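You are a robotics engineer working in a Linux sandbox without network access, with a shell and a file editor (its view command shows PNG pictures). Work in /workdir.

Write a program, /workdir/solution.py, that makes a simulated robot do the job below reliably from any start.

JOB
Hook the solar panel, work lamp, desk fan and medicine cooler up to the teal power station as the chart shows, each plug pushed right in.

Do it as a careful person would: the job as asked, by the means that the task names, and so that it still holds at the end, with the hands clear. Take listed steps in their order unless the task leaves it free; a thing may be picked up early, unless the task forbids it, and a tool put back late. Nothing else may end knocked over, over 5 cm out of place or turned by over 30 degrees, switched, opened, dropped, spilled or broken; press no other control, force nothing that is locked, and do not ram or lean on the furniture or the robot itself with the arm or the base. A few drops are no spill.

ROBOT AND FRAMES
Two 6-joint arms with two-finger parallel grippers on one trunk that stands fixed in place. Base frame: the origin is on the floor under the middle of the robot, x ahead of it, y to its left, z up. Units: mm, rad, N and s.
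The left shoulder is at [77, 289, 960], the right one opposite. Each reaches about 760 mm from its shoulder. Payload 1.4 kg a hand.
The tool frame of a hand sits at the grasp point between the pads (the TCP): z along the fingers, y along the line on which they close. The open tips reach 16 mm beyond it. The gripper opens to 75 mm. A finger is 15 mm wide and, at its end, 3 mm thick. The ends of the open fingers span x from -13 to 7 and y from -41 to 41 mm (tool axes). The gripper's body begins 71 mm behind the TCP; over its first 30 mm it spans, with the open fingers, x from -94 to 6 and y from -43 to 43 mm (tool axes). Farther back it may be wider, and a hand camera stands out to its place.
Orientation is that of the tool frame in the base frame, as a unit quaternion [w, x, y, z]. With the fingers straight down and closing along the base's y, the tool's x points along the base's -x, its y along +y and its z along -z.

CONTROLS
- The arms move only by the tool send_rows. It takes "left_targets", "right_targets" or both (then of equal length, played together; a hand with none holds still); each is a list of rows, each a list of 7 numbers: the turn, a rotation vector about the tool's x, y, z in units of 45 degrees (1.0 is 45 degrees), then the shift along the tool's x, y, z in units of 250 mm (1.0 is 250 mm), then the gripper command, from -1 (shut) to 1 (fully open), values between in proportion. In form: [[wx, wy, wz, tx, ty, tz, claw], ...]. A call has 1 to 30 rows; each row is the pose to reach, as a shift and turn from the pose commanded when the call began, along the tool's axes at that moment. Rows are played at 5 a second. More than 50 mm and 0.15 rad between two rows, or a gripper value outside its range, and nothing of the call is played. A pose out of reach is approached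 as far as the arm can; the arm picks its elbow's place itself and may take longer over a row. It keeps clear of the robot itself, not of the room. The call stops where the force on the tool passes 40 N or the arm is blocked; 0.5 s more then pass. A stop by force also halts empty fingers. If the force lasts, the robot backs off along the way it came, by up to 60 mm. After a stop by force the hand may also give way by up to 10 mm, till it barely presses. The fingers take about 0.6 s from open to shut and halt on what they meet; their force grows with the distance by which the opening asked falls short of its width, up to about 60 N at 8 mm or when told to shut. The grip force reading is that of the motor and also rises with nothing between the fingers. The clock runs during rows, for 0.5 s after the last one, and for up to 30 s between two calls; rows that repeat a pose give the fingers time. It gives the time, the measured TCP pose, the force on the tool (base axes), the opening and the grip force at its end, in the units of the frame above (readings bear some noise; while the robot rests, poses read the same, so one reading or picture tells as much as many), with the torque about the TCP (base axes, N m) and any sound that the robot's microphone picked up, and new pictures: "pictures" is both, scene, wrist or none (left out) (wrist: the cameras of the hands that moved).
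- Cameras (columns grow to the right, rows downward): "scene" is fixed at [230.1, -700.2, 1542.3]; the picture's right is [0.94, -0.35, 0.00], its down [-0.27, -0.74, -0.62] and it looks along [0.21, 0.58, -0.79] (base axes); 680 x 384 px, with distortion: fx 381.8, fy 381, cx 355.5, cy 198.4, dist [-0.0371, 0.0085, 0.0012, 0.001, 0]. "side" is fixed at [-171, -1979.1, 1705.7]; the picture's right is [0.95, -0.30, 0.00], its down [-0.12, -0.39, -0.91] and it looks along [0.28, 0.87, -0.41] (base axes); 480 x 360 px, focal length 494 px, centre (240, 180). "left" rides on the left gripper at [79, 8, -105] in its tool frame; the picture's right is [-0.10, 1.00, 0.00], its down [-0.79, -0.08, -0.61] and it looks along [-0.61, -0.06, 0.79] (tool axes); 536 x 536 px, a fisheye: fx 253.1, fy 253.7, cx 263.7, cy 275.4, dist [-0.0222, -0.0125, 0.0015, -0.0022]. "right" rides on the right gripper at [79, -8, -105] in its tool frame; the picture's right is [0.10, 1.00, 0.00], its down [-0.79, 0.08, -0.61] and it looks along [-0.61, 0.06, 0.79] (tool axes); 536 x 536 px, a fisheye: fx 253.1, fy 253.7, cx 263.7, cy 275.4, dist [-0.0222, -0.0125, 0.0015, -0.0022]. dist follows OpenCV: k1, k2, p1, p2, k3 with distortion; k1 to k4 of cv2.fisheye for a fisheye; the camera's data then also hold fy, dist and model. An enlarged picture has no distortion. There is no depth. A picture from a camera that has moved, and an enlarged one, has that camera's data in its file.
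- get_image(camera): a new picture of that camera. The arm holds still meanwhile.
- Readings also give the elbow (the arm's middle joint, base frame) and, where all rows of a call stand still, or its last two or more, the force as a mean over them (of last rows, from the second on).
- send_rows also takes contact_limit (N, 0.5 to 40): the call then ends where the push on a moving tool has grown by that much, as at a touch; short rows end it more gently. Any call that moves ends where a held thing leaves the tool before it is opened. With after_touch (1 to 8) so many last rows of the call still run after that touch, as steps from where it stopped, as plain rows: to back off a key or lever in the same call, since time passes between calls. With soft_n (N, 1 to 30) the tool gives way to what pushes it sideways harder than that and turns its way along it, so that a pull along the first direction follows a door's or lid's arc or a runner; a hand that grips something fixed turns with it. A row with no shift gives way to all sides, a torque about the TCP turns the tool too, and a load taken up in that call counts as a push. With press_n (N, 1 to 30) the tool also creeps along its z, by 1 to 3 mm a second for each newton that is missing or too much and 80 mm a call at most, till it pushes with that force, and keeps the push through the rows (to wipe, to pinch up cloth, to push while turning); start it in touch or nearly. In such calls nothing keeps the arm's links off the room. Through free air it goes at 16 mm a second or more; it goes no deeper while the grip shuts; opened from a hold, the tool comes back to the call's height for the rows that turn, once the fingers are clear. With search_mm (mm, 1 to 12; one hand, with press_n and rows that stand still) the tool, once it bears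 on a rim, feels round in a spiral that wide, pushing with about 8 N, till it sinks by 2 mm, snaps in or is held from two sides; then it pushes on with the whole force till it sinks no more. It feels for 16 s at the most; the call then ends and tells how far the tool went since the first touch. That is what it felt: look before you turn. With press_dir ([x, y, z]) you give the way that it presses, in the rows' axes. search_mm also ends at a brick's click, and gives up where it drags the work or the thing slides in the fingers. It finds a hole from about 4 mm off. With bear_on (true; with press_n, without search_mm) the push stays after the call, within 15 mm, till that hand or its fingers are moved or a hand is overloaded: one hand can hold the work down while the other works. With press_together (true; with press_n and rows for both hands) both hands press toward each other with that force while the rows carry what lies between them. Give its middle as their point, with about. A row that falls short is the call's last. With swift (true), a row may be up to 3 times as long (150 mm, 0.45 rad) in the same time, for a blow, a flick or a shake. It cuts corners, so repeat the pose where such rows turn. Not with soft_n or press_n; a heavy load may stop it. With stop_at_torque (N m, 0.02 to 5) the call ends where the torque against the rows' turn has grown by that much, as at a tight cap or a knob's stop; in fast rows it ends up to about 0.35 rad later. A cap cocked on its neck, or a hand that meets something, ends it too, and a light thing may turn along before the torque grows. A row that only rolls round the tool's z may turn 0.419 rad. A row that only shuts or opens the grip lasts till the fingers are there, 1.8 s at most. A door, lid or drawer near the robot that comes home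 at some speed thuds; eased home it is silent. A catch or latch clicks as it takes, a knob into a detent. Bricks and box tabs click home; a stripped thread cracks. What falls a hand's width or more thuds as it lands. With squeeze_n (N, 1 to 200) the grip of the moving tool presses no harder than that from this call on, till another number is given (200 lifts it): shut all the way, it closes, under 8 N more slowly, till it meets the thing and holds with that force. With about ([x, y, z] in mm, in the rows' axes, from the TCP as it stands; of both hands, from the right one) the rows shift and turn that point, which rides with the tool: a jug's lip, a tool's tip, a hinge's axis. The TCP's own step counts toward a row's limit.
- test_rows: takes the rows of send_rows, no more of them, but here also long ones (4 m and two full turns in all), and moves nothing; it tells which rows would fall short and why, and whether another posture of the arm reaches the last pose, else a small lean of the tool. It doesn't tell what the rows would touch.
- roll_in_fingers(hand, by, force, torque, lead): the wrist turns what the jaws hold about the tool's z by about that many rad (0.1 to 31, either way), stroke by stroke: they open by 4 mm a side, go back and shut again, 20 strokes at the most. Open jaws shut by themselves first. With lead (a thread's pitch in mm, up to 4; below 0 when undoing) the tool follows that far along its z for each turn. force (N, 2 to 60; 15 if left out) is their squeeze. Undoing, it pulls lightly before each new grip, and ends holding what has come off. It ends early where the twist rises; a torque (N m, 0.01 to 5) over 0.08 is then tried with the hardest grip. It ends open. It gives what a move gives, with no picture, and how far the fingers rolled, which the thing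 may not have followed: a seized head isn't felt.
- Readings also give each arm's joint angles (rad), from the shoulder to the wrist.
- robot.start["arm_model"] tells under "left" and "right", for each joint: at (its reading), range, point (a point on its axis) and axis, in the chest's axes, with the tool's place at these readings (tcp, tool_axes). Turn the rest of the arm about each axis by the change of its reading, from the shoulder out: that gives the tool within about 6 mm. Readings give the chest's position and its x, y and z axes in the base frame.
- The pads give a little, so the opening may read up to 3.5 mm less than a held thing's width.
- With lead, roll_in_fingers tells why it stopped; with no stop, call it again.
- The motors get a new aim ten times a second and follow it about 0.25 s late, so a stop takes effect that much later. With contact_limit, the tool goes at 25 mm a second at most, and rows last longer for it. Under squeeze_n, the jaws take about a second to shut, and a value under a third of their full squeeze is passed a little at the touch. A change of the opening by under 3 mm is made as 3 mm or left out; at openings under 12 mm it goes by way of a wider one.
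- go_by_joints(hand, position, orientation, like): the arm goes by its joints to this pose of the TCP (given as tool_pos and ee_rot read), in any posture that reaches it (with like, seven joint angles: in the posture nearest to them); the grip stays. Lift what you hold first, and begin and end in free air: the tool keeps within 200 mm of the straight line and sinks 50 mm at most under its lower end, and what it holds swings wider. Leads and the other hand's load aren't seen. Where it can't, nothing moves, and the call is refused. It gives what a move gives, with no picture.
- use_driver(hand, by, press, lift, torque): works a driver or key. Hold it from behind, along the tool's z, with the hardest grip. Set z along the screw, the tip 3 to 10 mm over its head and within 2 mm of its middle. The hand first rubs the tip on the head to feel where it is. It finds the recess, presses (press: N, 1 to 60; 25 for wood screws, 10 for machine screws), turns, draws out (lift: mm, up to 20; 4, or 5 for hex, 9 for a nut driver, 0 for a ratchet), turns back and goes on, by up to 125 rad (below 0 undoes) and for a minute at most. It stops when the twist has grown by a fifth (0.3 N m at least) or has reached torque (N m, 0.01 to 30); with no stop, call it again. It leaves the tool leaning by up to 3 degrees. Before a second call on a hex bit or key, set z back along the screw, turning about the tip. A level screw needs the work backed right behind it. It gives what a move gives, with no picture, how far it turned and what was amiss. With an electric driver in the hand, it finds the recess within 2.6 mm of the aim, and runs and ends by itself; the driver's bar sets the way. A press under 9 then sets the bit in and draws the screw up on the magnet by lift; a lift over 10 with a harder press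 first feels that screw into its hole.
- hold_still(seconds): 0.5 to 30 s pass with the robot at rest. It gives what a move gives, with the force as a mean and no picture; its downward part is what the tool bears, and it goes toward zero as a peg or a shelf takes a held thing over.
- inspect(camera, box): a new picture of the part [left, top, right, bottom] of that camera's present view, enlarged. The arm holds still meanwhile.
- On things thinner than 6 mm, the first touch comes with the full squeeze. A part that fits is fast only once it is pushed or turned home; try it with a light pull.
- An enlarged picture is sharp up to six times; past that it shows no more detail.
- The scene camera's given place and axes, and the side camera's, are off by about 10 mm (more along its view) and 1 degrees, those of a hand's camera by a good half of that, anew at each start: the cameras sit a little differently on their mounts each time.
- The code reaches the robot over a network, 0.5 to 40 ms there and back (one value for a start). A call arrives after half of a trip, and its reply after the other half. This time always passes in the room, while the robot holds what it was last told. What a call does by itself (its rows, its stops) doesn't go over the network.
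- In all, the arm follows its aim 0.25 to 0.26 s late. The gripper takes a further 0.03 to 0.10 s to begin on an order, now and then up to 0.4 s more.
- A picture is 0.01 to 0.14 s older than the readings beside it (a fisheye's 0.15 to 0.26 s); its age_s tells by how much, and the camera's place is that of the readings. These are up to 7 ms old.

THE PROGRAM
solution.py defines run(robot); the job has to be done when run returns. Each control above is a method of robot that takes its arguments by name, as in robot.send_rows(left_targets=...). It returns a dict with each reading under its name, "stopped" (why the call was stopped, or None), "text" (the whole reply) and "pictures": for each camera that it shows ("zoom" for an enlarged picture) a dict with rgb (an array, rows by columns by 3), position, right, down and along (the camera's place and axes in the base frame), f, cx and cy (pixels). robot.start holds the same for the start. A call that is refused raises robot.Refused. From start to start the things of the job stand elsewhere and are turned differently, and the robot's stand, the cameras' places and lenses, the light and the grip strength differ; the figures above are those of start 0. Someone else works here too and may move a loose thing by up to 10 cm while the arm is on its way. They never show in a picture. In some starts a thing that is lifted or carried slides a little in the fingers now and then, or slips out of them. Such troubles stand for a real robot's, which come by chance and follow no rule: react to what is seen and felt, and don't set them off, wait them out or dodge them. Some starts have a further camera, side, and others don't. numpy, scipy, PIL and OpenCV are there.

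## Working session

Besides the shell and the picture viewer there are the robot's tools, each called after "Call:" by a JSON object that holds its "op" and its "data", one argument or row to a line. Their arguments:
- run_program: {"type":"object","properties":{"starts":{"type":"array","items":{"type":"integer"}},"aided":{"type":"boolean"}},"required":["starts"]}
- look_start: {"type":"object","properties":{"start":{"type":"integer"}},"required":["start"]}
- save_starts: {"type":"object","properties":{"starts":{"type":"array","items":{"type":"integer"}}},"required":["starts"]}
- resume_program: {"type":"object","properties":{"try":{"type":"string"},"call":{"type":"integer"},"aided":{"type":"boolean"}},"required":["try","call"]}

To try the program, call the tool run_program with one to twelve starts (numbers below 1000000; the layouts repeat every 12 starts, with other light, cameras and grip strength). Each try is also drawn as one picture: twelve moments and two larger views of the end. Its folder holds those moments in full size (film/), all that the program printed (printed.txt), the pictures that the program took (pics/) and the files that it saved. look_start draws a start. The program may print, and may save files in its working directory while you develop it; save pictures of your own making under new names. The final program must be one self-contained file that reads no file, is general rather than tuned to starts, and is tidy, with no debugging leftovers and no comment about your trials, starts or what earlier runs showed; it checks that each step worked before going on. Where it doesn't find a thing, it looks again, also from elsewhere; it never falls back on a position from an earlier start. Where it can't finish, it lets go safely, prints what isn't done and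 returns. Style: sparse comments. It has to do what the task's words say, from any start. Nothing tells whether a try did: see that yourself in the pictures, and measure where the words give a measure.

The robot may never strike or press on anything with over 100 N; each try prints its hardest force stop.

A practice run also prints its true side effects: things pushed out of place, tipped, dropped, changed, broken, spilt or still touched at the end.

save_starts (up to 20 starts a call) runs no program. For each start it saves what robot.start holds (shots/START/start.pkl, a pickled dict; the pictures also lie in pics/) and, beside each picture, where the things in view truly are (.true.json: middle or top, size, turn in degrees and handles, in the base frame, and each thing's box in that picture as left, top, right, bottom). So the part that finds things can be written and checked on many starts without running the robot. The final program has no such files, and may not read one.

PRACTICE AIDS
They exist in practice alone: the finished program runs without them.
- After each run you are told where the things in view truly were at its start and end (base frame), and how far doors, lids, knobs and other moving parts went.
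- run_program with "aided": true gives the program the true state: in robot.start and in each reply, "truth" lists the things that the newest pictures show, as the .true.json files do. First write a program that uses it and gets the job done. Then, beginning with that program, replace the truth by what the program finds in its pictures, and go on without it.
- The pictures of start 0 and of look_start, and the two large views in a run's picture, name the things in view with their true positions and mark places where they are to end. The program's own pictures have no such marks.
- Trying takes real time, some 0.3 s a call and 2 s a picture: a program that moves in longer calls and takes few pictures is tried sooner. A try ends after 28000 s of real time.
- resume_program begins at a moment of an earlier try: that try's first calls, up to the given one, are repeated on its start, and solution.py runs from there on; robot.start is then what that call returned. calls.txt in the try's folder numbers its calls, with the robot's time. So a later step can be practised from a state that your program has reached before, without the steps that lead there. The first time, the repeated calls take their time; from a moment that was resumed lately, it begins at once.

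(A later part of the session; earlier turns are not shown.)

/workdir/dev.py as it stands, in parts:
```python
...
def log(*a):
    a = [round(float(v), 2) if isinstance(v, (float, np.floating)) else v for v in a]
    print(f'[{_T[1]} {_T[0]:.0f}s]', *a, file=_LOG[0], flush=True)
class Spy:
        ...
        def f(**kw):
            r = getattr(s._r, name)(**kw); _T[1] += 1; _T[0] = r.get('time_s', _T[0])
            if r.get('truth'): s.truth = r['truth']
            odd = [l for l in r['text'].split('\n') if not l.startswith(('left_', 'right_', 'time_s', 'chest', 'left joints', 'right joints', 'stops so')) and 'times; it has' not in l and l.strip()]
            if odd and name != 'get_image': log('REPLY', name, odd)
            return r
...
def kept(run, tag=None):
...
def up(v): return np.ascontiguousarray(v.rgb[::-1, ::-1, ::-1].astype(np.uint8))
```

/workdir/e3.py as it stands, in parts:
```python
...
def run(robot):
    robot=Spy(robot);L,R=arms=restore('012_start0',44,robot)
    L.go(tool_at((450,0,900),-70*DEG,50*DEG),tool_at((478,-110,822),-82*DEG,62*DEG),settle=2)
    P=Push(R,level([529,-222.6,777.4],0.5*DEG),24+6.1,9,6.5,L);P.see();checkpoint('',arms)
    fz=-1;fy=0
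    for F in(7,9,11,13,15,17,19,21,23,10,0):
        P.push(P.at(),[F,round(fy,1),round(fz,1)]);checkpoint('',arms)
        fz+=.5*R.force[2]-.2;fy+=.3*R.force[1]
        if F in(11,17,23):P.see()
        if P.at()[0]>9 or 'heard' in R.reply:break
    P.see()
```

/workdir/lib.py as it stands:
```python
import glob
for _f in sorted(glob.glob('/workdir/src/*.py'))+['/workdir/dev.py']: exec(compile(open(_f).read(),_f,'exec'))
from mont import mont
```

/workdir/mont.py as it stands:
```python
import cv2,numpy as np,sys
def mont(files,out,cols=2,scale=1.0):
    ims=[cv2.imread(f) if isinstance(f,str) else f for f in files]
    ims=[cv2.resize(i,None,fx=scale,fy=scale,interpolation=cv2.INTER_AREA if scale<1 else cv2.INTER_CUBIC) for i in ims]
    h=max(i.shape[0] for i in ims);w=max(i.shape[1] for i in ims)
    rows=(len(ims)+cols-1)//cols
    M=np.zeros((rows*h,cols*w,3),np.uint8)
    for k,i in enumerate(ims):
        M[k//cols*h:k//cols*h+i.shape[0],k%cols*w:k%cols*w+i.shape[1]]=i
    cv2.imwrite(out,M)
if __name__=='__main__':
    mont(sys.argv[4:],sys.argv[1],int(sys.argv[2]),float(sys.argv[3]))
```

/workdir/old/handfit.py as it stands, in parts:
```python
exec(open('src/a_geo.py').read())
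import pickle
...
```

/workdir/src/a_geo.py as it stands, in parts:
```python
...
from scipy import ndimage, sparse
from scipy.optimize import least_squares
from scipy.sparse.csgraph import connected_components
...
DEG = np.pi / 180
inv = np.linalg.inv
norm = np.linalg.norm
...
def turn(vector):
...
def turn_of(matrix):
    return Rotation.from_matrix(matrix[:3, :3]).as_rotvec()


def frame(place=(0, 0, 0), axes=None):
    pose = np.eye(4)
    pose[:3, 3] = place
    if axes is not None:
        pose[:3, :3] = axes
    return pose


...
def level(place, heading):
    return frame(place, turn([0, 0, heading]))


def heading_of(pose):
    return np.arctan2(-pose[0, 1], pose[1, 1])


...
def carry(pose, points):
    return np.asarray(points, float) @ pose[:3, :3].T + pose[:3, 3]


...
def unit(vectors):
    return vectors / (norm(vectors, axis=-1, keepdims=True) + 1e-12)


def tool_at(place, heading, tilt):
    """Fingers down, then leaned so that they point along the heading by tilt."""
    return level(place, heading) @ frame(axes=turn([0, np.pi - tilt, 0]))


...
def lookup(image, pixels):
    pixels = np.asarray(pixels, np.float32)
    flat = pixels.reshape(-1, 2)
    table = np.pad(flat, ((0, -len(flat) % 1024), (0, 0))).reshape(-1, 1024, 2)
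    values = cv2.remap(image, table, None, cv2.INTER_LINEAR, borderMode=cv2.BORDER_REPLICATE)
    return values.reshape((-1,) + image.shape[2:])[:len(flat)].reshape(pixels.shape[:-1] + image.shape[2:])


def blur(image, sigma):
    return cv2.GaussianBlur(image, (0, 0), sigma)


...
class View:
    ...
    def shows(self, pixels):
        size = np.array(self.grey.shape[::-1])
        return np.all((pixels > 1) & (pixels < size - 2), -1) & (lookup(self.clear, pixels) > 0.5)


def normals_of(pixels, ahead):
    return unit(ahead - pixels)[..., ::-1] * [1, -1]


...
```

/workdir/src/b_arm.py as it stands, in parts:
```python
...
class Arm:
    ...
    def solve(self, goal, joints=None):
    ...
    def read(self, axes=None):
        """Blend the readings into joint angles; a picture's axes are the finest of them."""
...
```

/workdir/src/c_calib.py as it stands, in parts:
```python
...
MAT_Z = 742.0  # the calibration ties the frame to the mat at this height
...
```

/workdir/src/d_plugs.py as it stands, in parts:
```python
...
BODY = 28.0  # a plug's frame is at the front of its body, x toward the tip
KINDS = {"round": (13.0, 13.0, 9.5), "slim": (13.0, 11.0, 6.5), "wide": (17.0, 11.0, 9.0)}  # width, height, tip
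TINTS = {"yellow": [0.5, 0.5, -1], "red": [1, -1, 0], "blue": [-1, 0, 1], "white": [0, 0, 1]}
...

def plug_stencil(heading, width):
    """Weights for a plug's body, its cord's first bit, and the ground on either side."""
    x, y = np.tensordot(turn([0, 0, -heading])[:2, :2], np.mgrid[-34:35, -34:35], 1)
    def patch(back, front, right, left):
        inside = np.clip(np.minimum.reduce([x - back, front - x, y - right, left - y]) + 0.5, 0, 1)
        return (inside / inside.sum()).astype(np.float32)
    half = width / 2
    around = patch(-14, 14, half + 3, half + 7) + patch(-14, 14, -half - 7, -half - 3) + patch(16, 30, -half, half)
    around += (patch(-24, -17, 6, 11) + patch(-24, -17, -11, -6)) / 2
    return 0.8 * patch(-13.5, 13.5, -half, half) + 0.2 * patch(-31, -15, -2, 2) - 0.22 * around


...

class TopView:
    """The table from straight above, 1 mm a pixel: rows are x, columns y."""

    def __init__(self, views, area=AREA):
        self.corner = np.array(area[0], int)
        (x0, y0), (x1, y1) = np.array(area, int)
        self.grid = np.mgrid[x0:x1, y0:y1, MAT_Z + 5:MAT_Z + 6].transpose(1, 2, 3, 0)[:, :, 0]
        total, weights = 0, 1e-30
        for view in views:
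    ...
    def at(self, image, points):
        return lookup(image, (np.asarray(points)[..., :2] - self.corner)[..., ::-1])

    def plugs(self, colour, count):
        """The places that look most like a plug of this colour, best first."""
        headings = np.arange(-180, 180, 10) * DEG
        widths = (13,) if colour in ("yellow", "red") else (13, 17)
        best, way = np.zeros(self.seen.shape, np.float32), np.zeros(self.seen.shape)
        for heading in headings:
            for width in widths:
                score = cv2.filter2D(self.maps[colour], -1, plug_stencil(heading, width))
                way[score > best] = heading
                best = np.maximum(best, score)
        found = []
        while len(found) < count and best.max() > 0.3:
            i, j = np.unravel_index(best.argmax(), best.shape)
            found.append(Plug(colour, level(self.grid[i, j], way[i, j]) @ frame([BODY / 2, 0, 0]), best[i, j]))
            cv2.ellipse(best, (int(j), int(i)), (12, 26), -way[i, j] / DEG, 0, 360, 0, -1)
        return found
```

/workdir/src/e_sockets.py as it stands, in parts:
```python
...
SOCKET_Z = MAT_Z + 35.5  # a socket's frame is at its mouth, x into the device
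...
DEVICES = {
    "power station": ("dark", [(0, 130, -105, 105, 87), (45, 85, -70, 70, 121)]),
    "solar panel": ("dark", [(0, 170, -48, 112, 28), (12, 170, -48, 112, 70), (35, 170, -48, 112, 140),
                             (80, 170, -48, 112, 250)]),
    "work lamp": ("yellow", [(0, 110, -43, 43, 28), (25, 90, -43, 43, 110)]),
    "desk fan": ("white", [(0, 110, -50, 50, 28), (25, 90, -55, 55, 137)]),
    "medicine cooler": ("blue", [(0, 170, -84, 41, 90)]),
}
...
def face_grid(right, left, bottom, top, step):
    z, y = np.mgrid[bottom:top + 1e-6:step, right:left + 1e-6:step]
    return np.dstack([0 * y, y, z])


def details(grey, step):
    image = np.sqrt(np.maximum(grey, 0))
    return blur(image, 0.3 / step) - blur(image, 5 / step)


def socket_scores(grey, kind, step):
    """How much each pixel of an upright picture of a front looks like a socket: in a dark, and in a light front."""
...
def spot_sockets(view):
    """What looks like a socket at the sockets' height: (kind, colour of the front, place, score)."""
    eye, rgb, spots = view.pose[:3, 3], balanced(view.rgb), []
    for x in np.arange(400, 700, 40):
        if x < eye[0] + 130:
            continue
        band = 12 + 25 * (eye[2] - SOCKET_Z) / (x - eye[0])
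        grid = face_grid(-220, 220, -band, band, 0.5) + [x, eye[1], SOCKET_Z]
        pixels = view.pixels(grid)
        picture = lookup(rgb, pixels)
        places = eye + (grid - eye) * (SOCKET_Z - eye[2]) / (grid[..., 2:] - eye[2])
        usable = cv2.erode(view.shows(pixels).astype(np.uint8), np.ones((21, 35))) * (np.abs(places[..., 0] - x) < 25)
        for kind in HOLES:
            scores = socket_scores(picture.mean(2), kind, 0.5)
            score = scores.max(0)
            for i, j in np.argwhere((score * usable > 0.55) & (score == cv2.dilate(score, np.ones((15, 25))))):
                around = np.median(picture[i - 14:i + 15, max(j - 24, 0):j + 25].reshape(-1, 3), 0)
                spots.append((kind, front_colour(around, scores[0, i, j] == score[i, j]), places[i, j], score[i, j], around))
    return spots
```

```bash
cd /workdir && python3 - <<'E'
s=open('src/a_geo.py').read()
s=s.replace('from scipy.optimize import least_squares','from scipy.optimize import least_squares, minimize')
s+='''

def peak_of(scores):
    """Where a table of scores is highest, between its entries."""
    top = np.array(np.unravel_index(scores.argmax(), scores.shape))
    padded, fine = np.pad(scores, 1, "reflect"), []
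    for step in np.eye(scores.ndim, dtype=int):
        a, b, c = (padded[tuple(top + 1 + k * step)] for k in (-1, 0, 1))
        fine.append((a - c) / min(a - 2 * b + c, -1e-9) / 2)
    return top + fine
'''
open('src/a_geo.py','w').write(s)

s=open('src/d_plugs.py').read()
a=s.index('def plug_stencil');b=s.index('class TopView')
s=s[:a]+'''def body_of(kind):
    width, height, _ = KINDS[kind]
    angles = (np.arange(20) + 0.5) * 18 * DEG
    ways = np.c_[np.cos(angles), np.sin(angles)]
    radius, bevel = (6.2, 0.3) if kind == "round" else (1.5, 0.9)
    core = 0 if kind == "round" else np.sign(ways) * [width / 2 - radius, height / 2 - radius]
    rings = ((0, bevel), (-bevel, 0), (bevel - BODY, 0), (-BODY, bevel))
    return np.vstack([np.c_[np.full(20, x), core + ways * (radius - less)] for x, less in rings])


def lying(kind, middle, heading):
    return level([middle[0], middle[1], MAT_Z + KINDS[kind][1] / 2], heading) @ frame([BODY / 2, 0, 0])


class Plug:
    def __init__(self, colour, kind, pose, score=0.0):
        self.colour, self.kind, self.pose, self.score = colour, kind, pose, score

    @property
    def middle(self):
        return carry(self.pose, [-BODY / 2, 0, 0])

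    def fitted(self, view, spread, hand=None):
        """This plug moved till its outline lies on the picture's. spread: along, front y, rear y, front z, rear z."""
        spread, body = np.array(spread, float), body_of(self.kind)
        scale = view.focal[0] / carry(inv(view.pose), self.middle)[2]
        tint = blur(view.rgb @ np.float32(TINTS[self.colour]), max(0.2 * scale, 0.7))
        contrast = 0.3 * max(np.percentile(lookup(tint, view.pixels(carry(self.pose, body * 0.7))), 85), 25)
        clear = view.clear if hand is None else self.clear_in_hand(view, hand)

        def pose_at(x):
            return self.pose @ frame([x[0], x[1], x[3]], turn(np.array([0, x[4] - x[3], x[1] - x[2]]) / BODY))

        def edges(x, reach):
            hull = cv2.convexHull(view.pixels(carry(pose_at(x), body)).astype(np.float32))[:, 0]
            hull = np.vstack([hull, hull[:1]])
            run = np.r_[0, np.cumsum(norm(np.diff(hull, axis=0), axis=1))]
            ring = np.array([np.interp(np.linspace(0, run[-1], 161), run, side) for side in hull.T]).T
            points, out = (ring[1:] + ring[:-1]) / 2, normals_of(ring[:-1], ring[1:]) * reach * scale
            inner, outer = lookup(tint, [points - out, points + out])
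            return np.tanh(np.maximum(inner - outer, 0) / contrast), lookup(clear, points) * run[-1] / scale / 160

        def cost(u, reach):
            strength, length = edges(u * spread, reach)
            return 0.25 * u @ u - (strength - 0.25) @ length

        wide = [i for i in range(5) if spread[i] > 1.5]
        grid = np.zeros((9 ** len(wide), 5))
        grid[:, wide] = np.array(np.meshgrid(*[np.linspace(-1.6, 1.6, 9)] * len(wide))).reshape(len(wide), len(grid)).T
        u = min(grid, key=lambda u: cost(u, 1.2))
        for reach in (1.0, 0.5):
            simplex = u + np.vstack([np.zeros(5), np.diag(np.minimum(reach / spread, 1))])
            u = minimize(cost, u, (reach,), "Nelder-Mead", options=dict(initial_simplex=simplex, maxfev=200)).x
        strength, length = edges(u * spread, 0.8)
        return Plug(self.colour, self.kind, pose_at(u * spread), strength @ length / max(length.sum(), 20))

    def clear_in_hand(self, view, hand):
        """The camera sits beside the gap, so one finger hides the front of a held plug."""
        side = np.sign(carry(inv(hand), view.pose[:3, 3])[1])
        inner = KINDS[self.kind][0] / 2 - 1.2
        finger = [(6, side * y, z) for y in (inner, inner + 9) for z in (-25, 8)]
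        clear = np.ones_like(view.clear)
        return cv2.fillConvexPoly(clear, cv2.convexHull(view.pixels(carry(hand, finger)).astype(np.int32)), 0)


'''+s[b:]
a=s.index('    def plugs(self')
s=s[:a]+'''    def plugs(self, colour, allowed=True):
        """The places that look most like a plug of this colour, best first."""
        image = self.maps[colour]
        spots = self.grid[::2, ::2][((blur(image, 4) > 0.3) & allowed)[::2, ::2]]
        if not len(spots):
            return []
        headings = np.arange(-180, 180, 10) * DEG
        turns = np.array([turn([0, 0, heading])[:2, :2] for heading in headings], np.float32)

        def mean(xs, ys):
            offsets = np.array([(x, y) for x in xs for y in ys], np.float32) @ turns.transpose(0, 2, 1)
            return self.at(image, spots[:, None, None, :2] + offsets).mean(2)

        length = range(-12, 13, 4)
        flanks = np.minimum(mean(length, [-5]), mean(length, [5]))
        ends = np.minimum(mean([-12, -8], [-4, 0, 4]), mean([8, 12], [-4, 0, 4]))
        ground = mean(length, [-13, 13]) + mean([-21], [-8, 8]) / 2 + mean([19, 27], [-5, 0, 5]) / 2
        scores = 0.55 * flanks + 0.3 * ends + 0.15 * mean([-17, -22, -27, -32], [0]) - 0.4 * ground
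        best, found = scores.max(1), []
        kind = "round" if colour in ("yellow", "red") else "slim"
        while len(found) < 4 and best.max() > 0.25:
            i = best.argmax()
            found.append(Plug(colour, kind, lying(kind, spots[i], headings[scores[i].argmax()]), best[i]))
            best[norm((carry(inv(found[-1].pose), spots)[:, :2] + [BODY / 2, 0]) / [28, 12], axis=1) < 1] = 0
        return found
'''
open('src/d_plugs.py','w').write(s)

s=open('src/e_sockets.py').read()
s=s.replace(', score[i, j], around))',', score[i, j]))')
s+='''

class Device:
    def __init__(self, name):
        self.name, self.pose, self.sockets = name, None, []
        self.colour, self.boxes = DEVICES[name]

    def place_by(self, spots):
        """Put the device where the spots fit its free sockets best. Tells whether they do."""
        free = [socket for socket in self.sockets if not socket.done]
        spots = [spot for spot in spots if spot[1] == self.colour]
        old = 0.0 if self.pose is None else heading_of(self.pose)
        headings = np.arange(-24, 25, 2) * DEG if len(free) > 1 else [old]
        poses = [level(place, heading) @ frame([0, -socket.offset, 0]) for kind, _, place, score in spots
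                 for socket in free for heading in headings if kind == socket.kind and score > 0.65]

        def fit(pose):
            return np.mean([max([score - (norm(carry(pose, [0, socket.offset, 0]) - place) / 20) ** 2
                                 for kind, _, place, score in spots if kind == socket.kind] + [0]) for socket in free])

        best = max(poses, key=fit, default=None)
        log('place', self.name, None if best is None else (best[:2, 3], round(heading_of(best) / DEG), round(fit(best), 2)))
        if best is None or fit(best) < 0.68:
            return False
        self.pose = best
        return True

    def distance(self, points):
        """From each point to the device with the plugs that are in it."""
        local = carry(inv(self.pose), points)
        boxes = self.boxes + [(-40, 0, s.offset - 9, s.offset + 9, 7) for s in self.sockets if s.done]
        beyond = [np.maximum([front, right, -99] - local, local - [back, left, top])
                  for front, back, right, left, top in boxes]
        return np.min(norm(np.maximum(beyond, 0), axis=-1) + np.minimum(np.max(beyond, -1), 0), 0)


class Socket:
    STEP = 0.25
    LABEL = (-36, 36, -9, 23)

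    def __init__(self, label, device, offset, kind, colour):
        self.label, self.device, self.offset, self.kind, self.colour = label, device, offset, kind, colour
        self.done, self.face = False, None
        device.sockets.append(self)

    @property
    def pose(self):
        return self.device.pose @ frame([0, self.offset, 0])

    @pose.setter
    def pose(self, pose):
        self.device.pose = pose @ frame([0, -self.offset, 0])

    def ray_in(self, view):
        pixels = view.pixels(carry(self.pose, face_grid(-35, 35, -25, 25, self.STEP)))
        scores = socket_scores(lookup(view.grey, pixels), self.kind, self.STEP).max(0)[40:-40, 52:-52]
        log('ray', self.label, scores.max())
        if scores.max() < 0.65:
            return None
        z, y = peak_of(scores) * self.STEP - [15, 22]
        return unit(carry(self.pose, [0, y, z]) - view.pose[:3, 3])

    def measure(self, views):
        """Place the socket from two pictures and remember its label. Tells whether both show it."""
        rays, eyes = [self.ray_in(view) for view in views], [view.pose[:3, 3] for view in views]
        if any(ray is None for ray in rays):
            return False
        across = [np.eye(3) - np.outer(ray, ray) for ray in rays]
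        place = np.linalg.solve(sum(across) + np.diag([0, 0, 0.25]),
                                sum(a @ eye for a, eye in zip(across, eyes)) + [0, 0, 0.25 * SOCKET_Z])
        mouths = [eye + ray * (ray @ (place - eye)) for eye, ray in zip(eyes, rays)]
        label = face_grid(-32, 32, 8, 24, self.STEP)

        def likeness(heading):
            a, b = (details(lookup(view.grey, view.pixels(carry(level(mouth, heading), label))), self.STEP)
                    for view, mouth in zip(views, mouths))
            return np.sum(a * b) / norm(a) / norm(b)

        scores = np.array([likeness(heading * DEG) for heading in range(-30, 31, 2)])
        heading = (2 * peak_of(scores)[0] - 30) * DEG
        log('measure', self.label, place, place - self.pose[:3, 3], heading / DEG, scores.max())
        if scores.max() < 0.6:
            return False
        self.pose, self.face = level(place, heading), (views[0], level(mouths[0], heading))
        return True

    def follow(self, view, plug, reach):
        """Correct the socket's place by what a picture shows of its label beside the fingers. Returns the likeness."""
        grid = face_grid(*(self.LABEL + reach * np.array([-1, 1, -1, 1])), self.STEP)
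        pixels = view.pixels(carry(self.pose, grid))
        hidden = np.vstack([body_of(plug.kind) * [1, 1.25, 1.25], [(-BODY, y, z) for y in (-30, 30) for z in (0, -30)]])
        clear = cv2.erode(view.clear, np.ones((7, 7)))
        cv2.fillConvexPoly(clear, cv2.convexHull(view.pixels(carry(plug.pose, hidden)).astype(np.int32)), 0)
        mask = (view.shows(pixels) * lookup(clear, pixels) > 0.99).astype(np.float32)
        seen = details(lookup(view.grey, pixels), self.STEP, mask)
        known, pose = self.face
        face = details(lookup(known.grey, known.pixels(carry(pose, face_grid(*self.LABEL, self.STEP)))), self.STEP, 1)
        product, energy, known_energy = (cv2.matchTemplate(a, b, cv2.TM_CCORR) for a, b in
                                         ((seen, face), (seen ** 2, np.ones_like(face)), (mask, face ** 2)))
        scores = product / np.sqrt((energy + 100) * (known_energy + 100))
        z, y = peak_of(scores) * self.STEP - reach
        log('follow', round(y, 2), round(z, 2), scores.max())
        self.dbg = (seen, face)  #dev
        if scores.max() > 0.5:
            self.pose = self.pose @ frame([0, y, z])
        return scores.max()
'''
s=s.replace('''def details(grey, step):
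    image = np.sqrt(np.maximum(grey, 0))
    return blur(image, 0.3 / step) - blur(image, 5 / step)
''','''def details(grey, step, mask=None):
    """The picture without its shading; with a mask, only the fine details of what that lets through."""
    image = np.sqrt(np.maximum(grey, 0))
    if mask is None:
        return blur(image, 0.3 / step) - blur(image, 5 / step)
    mask = np.ones_like(image) * mask
    fine, coarse = (blur(image * mask, size / step) / (blur(mask, size / step) + 1e-4) for size in (0.3, 1.5))
    return (fine - coarse) * mask
''')
open('src/e_sockets.py','w').write(s)
E
cat >> dev.py <<'E'
def draw_plug(im, v, p, col=(0, 255, 0)):
    h = cv2.convexHull(v.pixels(carry(p.pose, body_of(p.kind))).astype(np.float32))[:, 0]; n = np.array(v.grey.shape[::-1]) - 1
    cv2.polylines(im, [((n - h) * 8).astype(np.int32)], True, col, 1, cv2.LINE_AA, 3)
    cv2.circle(im, tuple(int(t) for t in n - v.pixels(carry(p.pose, [KINDS[p.kind][2], 0, 0]))), 3, col, -1); return im
E
cat > t3.py <<'E'
from lib import *
ks=kept('006_start0','sock');S={}
for g,(dev,kind,off,p) in enumerate((('solar panel','round',0,(545,270)),('work lamp','slim',0,(541,158)),('power station','round',75,(546,44)),('power station','round',-75,(546,-104)),('desk fan','slim',0,(531,-214)),('medicine cooler','round',0,(515,-335)))):
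    s=Socket(dev,Device(dev),off,kind,'');s.pose=level([*p,SOCKET_Z],0);s.measure([k['view'] for k in ks[3*g:3*g+2]]);S[g]=s
out=[]
for run,calls in(('012_start0',{7:('white','slim',None),10:('white','slim',4),65:('yellow','round',None),68:('yellow','round',5),72:('yellow','round',5),81:('yellow','round',5)}),('007_start0',{14:('yellow','round',3),18:('yellow','round',3)})):
  for k in kept(run,'own'):
    if k['call'] not in calls: continue
    c,kind,g=calls[k['call']];v=k['view'];H=k['pose']@inv(tool_at((0,0,0),0,42*DEG))
    t=time.time();p=Plug(c,kind,H@frame([24,0,-15.5+KINDS[kind][1]/2])).fitted(v,[1.5,.4,.4,3,5],k['pose']);h=inv(H)@p.pose
    print(k['call'],h[:3,3],turn_of(h)/DEG,round(p.score,2),round(time.time()-t,2))
    if g: S[g].follow(v,p,6);print('   tip',carry(inv(S[g].pose)@p.pose,[KINDS[kind][2],0,0]))
    out.append(draw_plug(up(v),v,p)[140:460,110:430])
for k in kept('006_start0','plug'):
    v=k['view'];i=[435,376,460].index(k['p'][0]);c=('white','yellow','white')[i]
    top=TopView([v],[k['p'][:2]-50,k['p'][:2]+50]);ps=top.plugs(c)
    if not ps: print('none');continue
    fs=[Plug(c,kind,lying(kind,ps[0].middle,heading_of(ps[0].pose))).fitted(v,[2,2,2,.3,.3]) for kind in(('round',) if i==1 else('slim','wide'))]
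    p=max(fs,key=lambda p:p.score);print(c,round(ps[0].score,2),p.kind,p.middle,round(heading_of(p.pose)/DEG,1),[round(f.score,2) for f in fs]);out.append(draw_plug(up(v),v,p)[110:430,110:430])
mont(out,'v/a.png',5,1)
E
python3 t3.py
```

```text
[0 0s] ray solar panel 0.95
[0 0s] ray solar panel 0.95
[0 0s] measure solar panel [537.69 264.29 776.69] [-7.31 -5.71 -0.81] 0.58 0.9
[0 0s] ray work lamp 0.95
[0 0s] ray work lamp 0.93
[0 0s] measure work lamp [536.49 150.11 777.19] [-4.51 -7.89 -0.31] -7.9 0.95
[0 0s] ray power station 0.92
[0 0s] ray power station 0.92
[0 0s] measure power station [544.16  40.12 778.06] [-1.84 -3.88  0.56] -0.82 0.89
[0 0s] ray power station 0.94
[0 0s] ray power station 0.93
[0 0s] measure power station [ 539.63 -108.45  778.09] [-6.37 -4.45  0.59] -1.44 0.84
[0 0s] ray desk fan 0.97
[0 0s] ray desk fan 0.99
[0 0s] measure desk fan [ 528.93 -222.53  777.38] [-2.07 -8.53 -0.12] 1.61 0.97
[0 0s] ray medicine cooler 0.98
[0 0s] ray medicine cooler 0.98
[0 0s] measure medicine cooler [ 512.41 -340.88  777.68] [-2.59 -5.88  0.18] 1.26 0.93
7 [ 23.82   0.04 -11.15] [ 0.   10.37 -0.29] 0.55 0.08
10 [23.28  0.29 -9.49] [  0.   -14.09   0.68] 0.53 0.08
[0 0s] follow -0.01 0.3 0.95
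   tip [-5.99  1.61  3.31]
65 [23.56  0.41 -8.69] [-0.    0.39  0.52] 0.82 0.08
68 [23.93  0.11 -8.32] [ 0.   -1.24 -0.33] 0.85 0.08
[0 0s] follow 0.26 -0.66 0.84
   tip [-4.99 -0.36  3.74]
72 [23.47  0.19 -8.29] [-0.   -0.88 -0.08] 0.84 0.08
[0 0s] follow -1.83 0.36 0.84
   tip [ 0.88 -0.24  0.82]
81 [23.94  0.25 -8.18] [ 0.   -1.66 -0.03] 0.83 0.08
[0 0s] follow 1.72 0.45 0.84
   tip [10.34 -0.24  0.64]
14 [23.6   0.22 -8.59] [ 0.   -0.05  0.13] 0.84 0.08
[0 0s] follow -2.42 0.06 0.7
   tip [-44.89  -1.     0.43]
18 [23.84  0.2  -8.28] [ 0.   -0.98 -0.06] 0.84 0.08
[0 0s] follow 3.9 0.16 0.6
   tip [-13.25  -1.14  -1.18]
white 0.95 slim [429.55 -51.56 747.5 ] 94.5 [np.float64(0.65), np.float64(0.36)]
none
white 0.93 slim [430.89 -54.61 747.37] 94.1 [np.float64(0.81), np.float64(0.48)]
yellow 0.99 round [371.6  -70.8  748.48] 87.4 [np.float64(0.91)]
none
yellow 1.0 round [372.95 -72.96 748.66] 87.6 [np.float64(0.92)]
white 0.97 wide [ 458.26 -432.08  747.37] -85.6 [np.float64(0.58), np.float64(0.88)]
white 0.85 wide [ 458.4  -429.18  747.54] -85.0 [np.float64(0.64), np.float64(0.85)]
white 0.95 wide [ 458.7  -426.07  747.17] -84.7 [np.float64(0.5), np.float64(0.75)]
numpy/_core/fromnumeric.py:3860: RuntimeWarning: Mean of empty slice.
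  return _methods._mean(a, axis=axis, dtype=dtype,
numpy/_core/_methods.py:136: RuntimeWarning: invalid value encountered in divide
  ret = um.true_divide(
```

View /workdir/v/a.png

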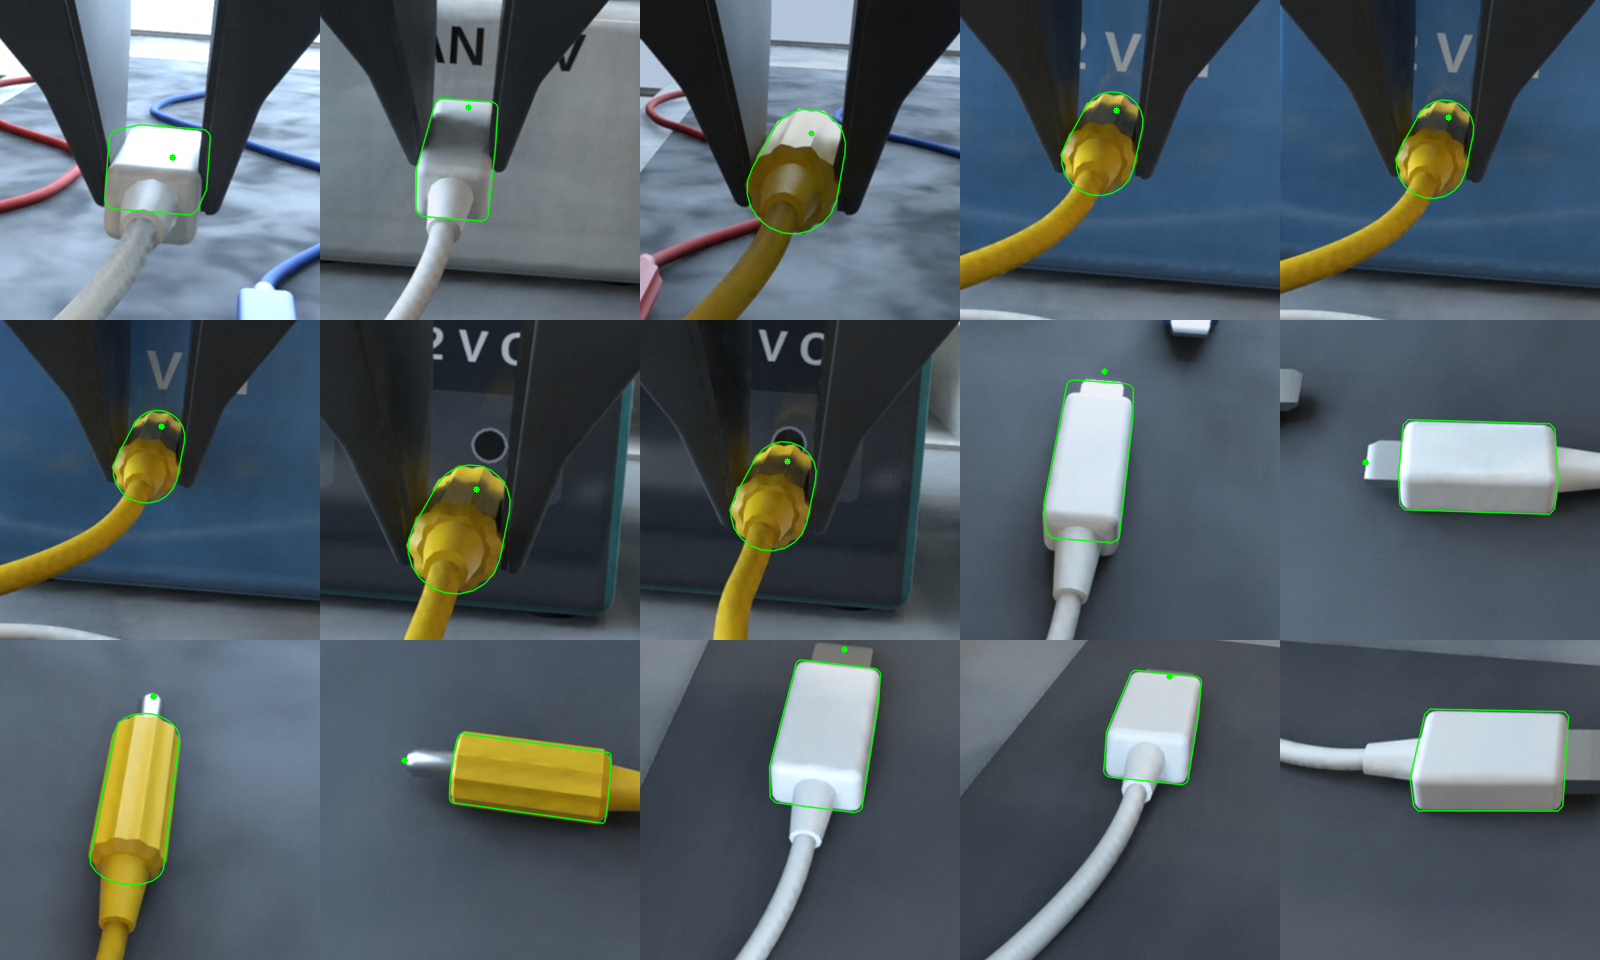

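```bash
cd /workdir; ls; wc src/*.py; cat build.py
```

```text
build.py
cal
dev.py
e1.py
e2.py
e3.py
ex.py
last.sh
lib.py
mkcal.py
mont.py
old
pics
runs
sh.py
shots
side.py
solution.py
src
start0
t2.py
t3.py
v
  172   745  5996 src/a_geo.py
  243  1429 11907 src/b_arm.py
  205  1407 11072 src/c_calib.py
  141   983  7542 src/d_plugs.py
  183  1296  9703 src/e_sockets.py
  944  5860 46220 total
import sys, glob, re
src = '\n'.join(open(f).read().rstrip('\n') + '\n\n' for f in sorted(glob.glob('/workdir/src/*.py'))).rstrip('\n') + '\n'
if sys.argv[1] == 'final':
    src = ''.join(l for l in src.splitlines(True) if not re.match(r'\s*(log|keep|checkpoint)\(', l) and not l.rstrip().endswith('#dev'))
else:
    src += '\n' + open('/workdir/dev.py').read() + f'\nARGS={sys.argv[2:]!r}\n' + open(sys.argv[1]).read()
compile(src, 'solution.py', 'exec')
open('/workdir/solution.py', 'w').write(src)
```

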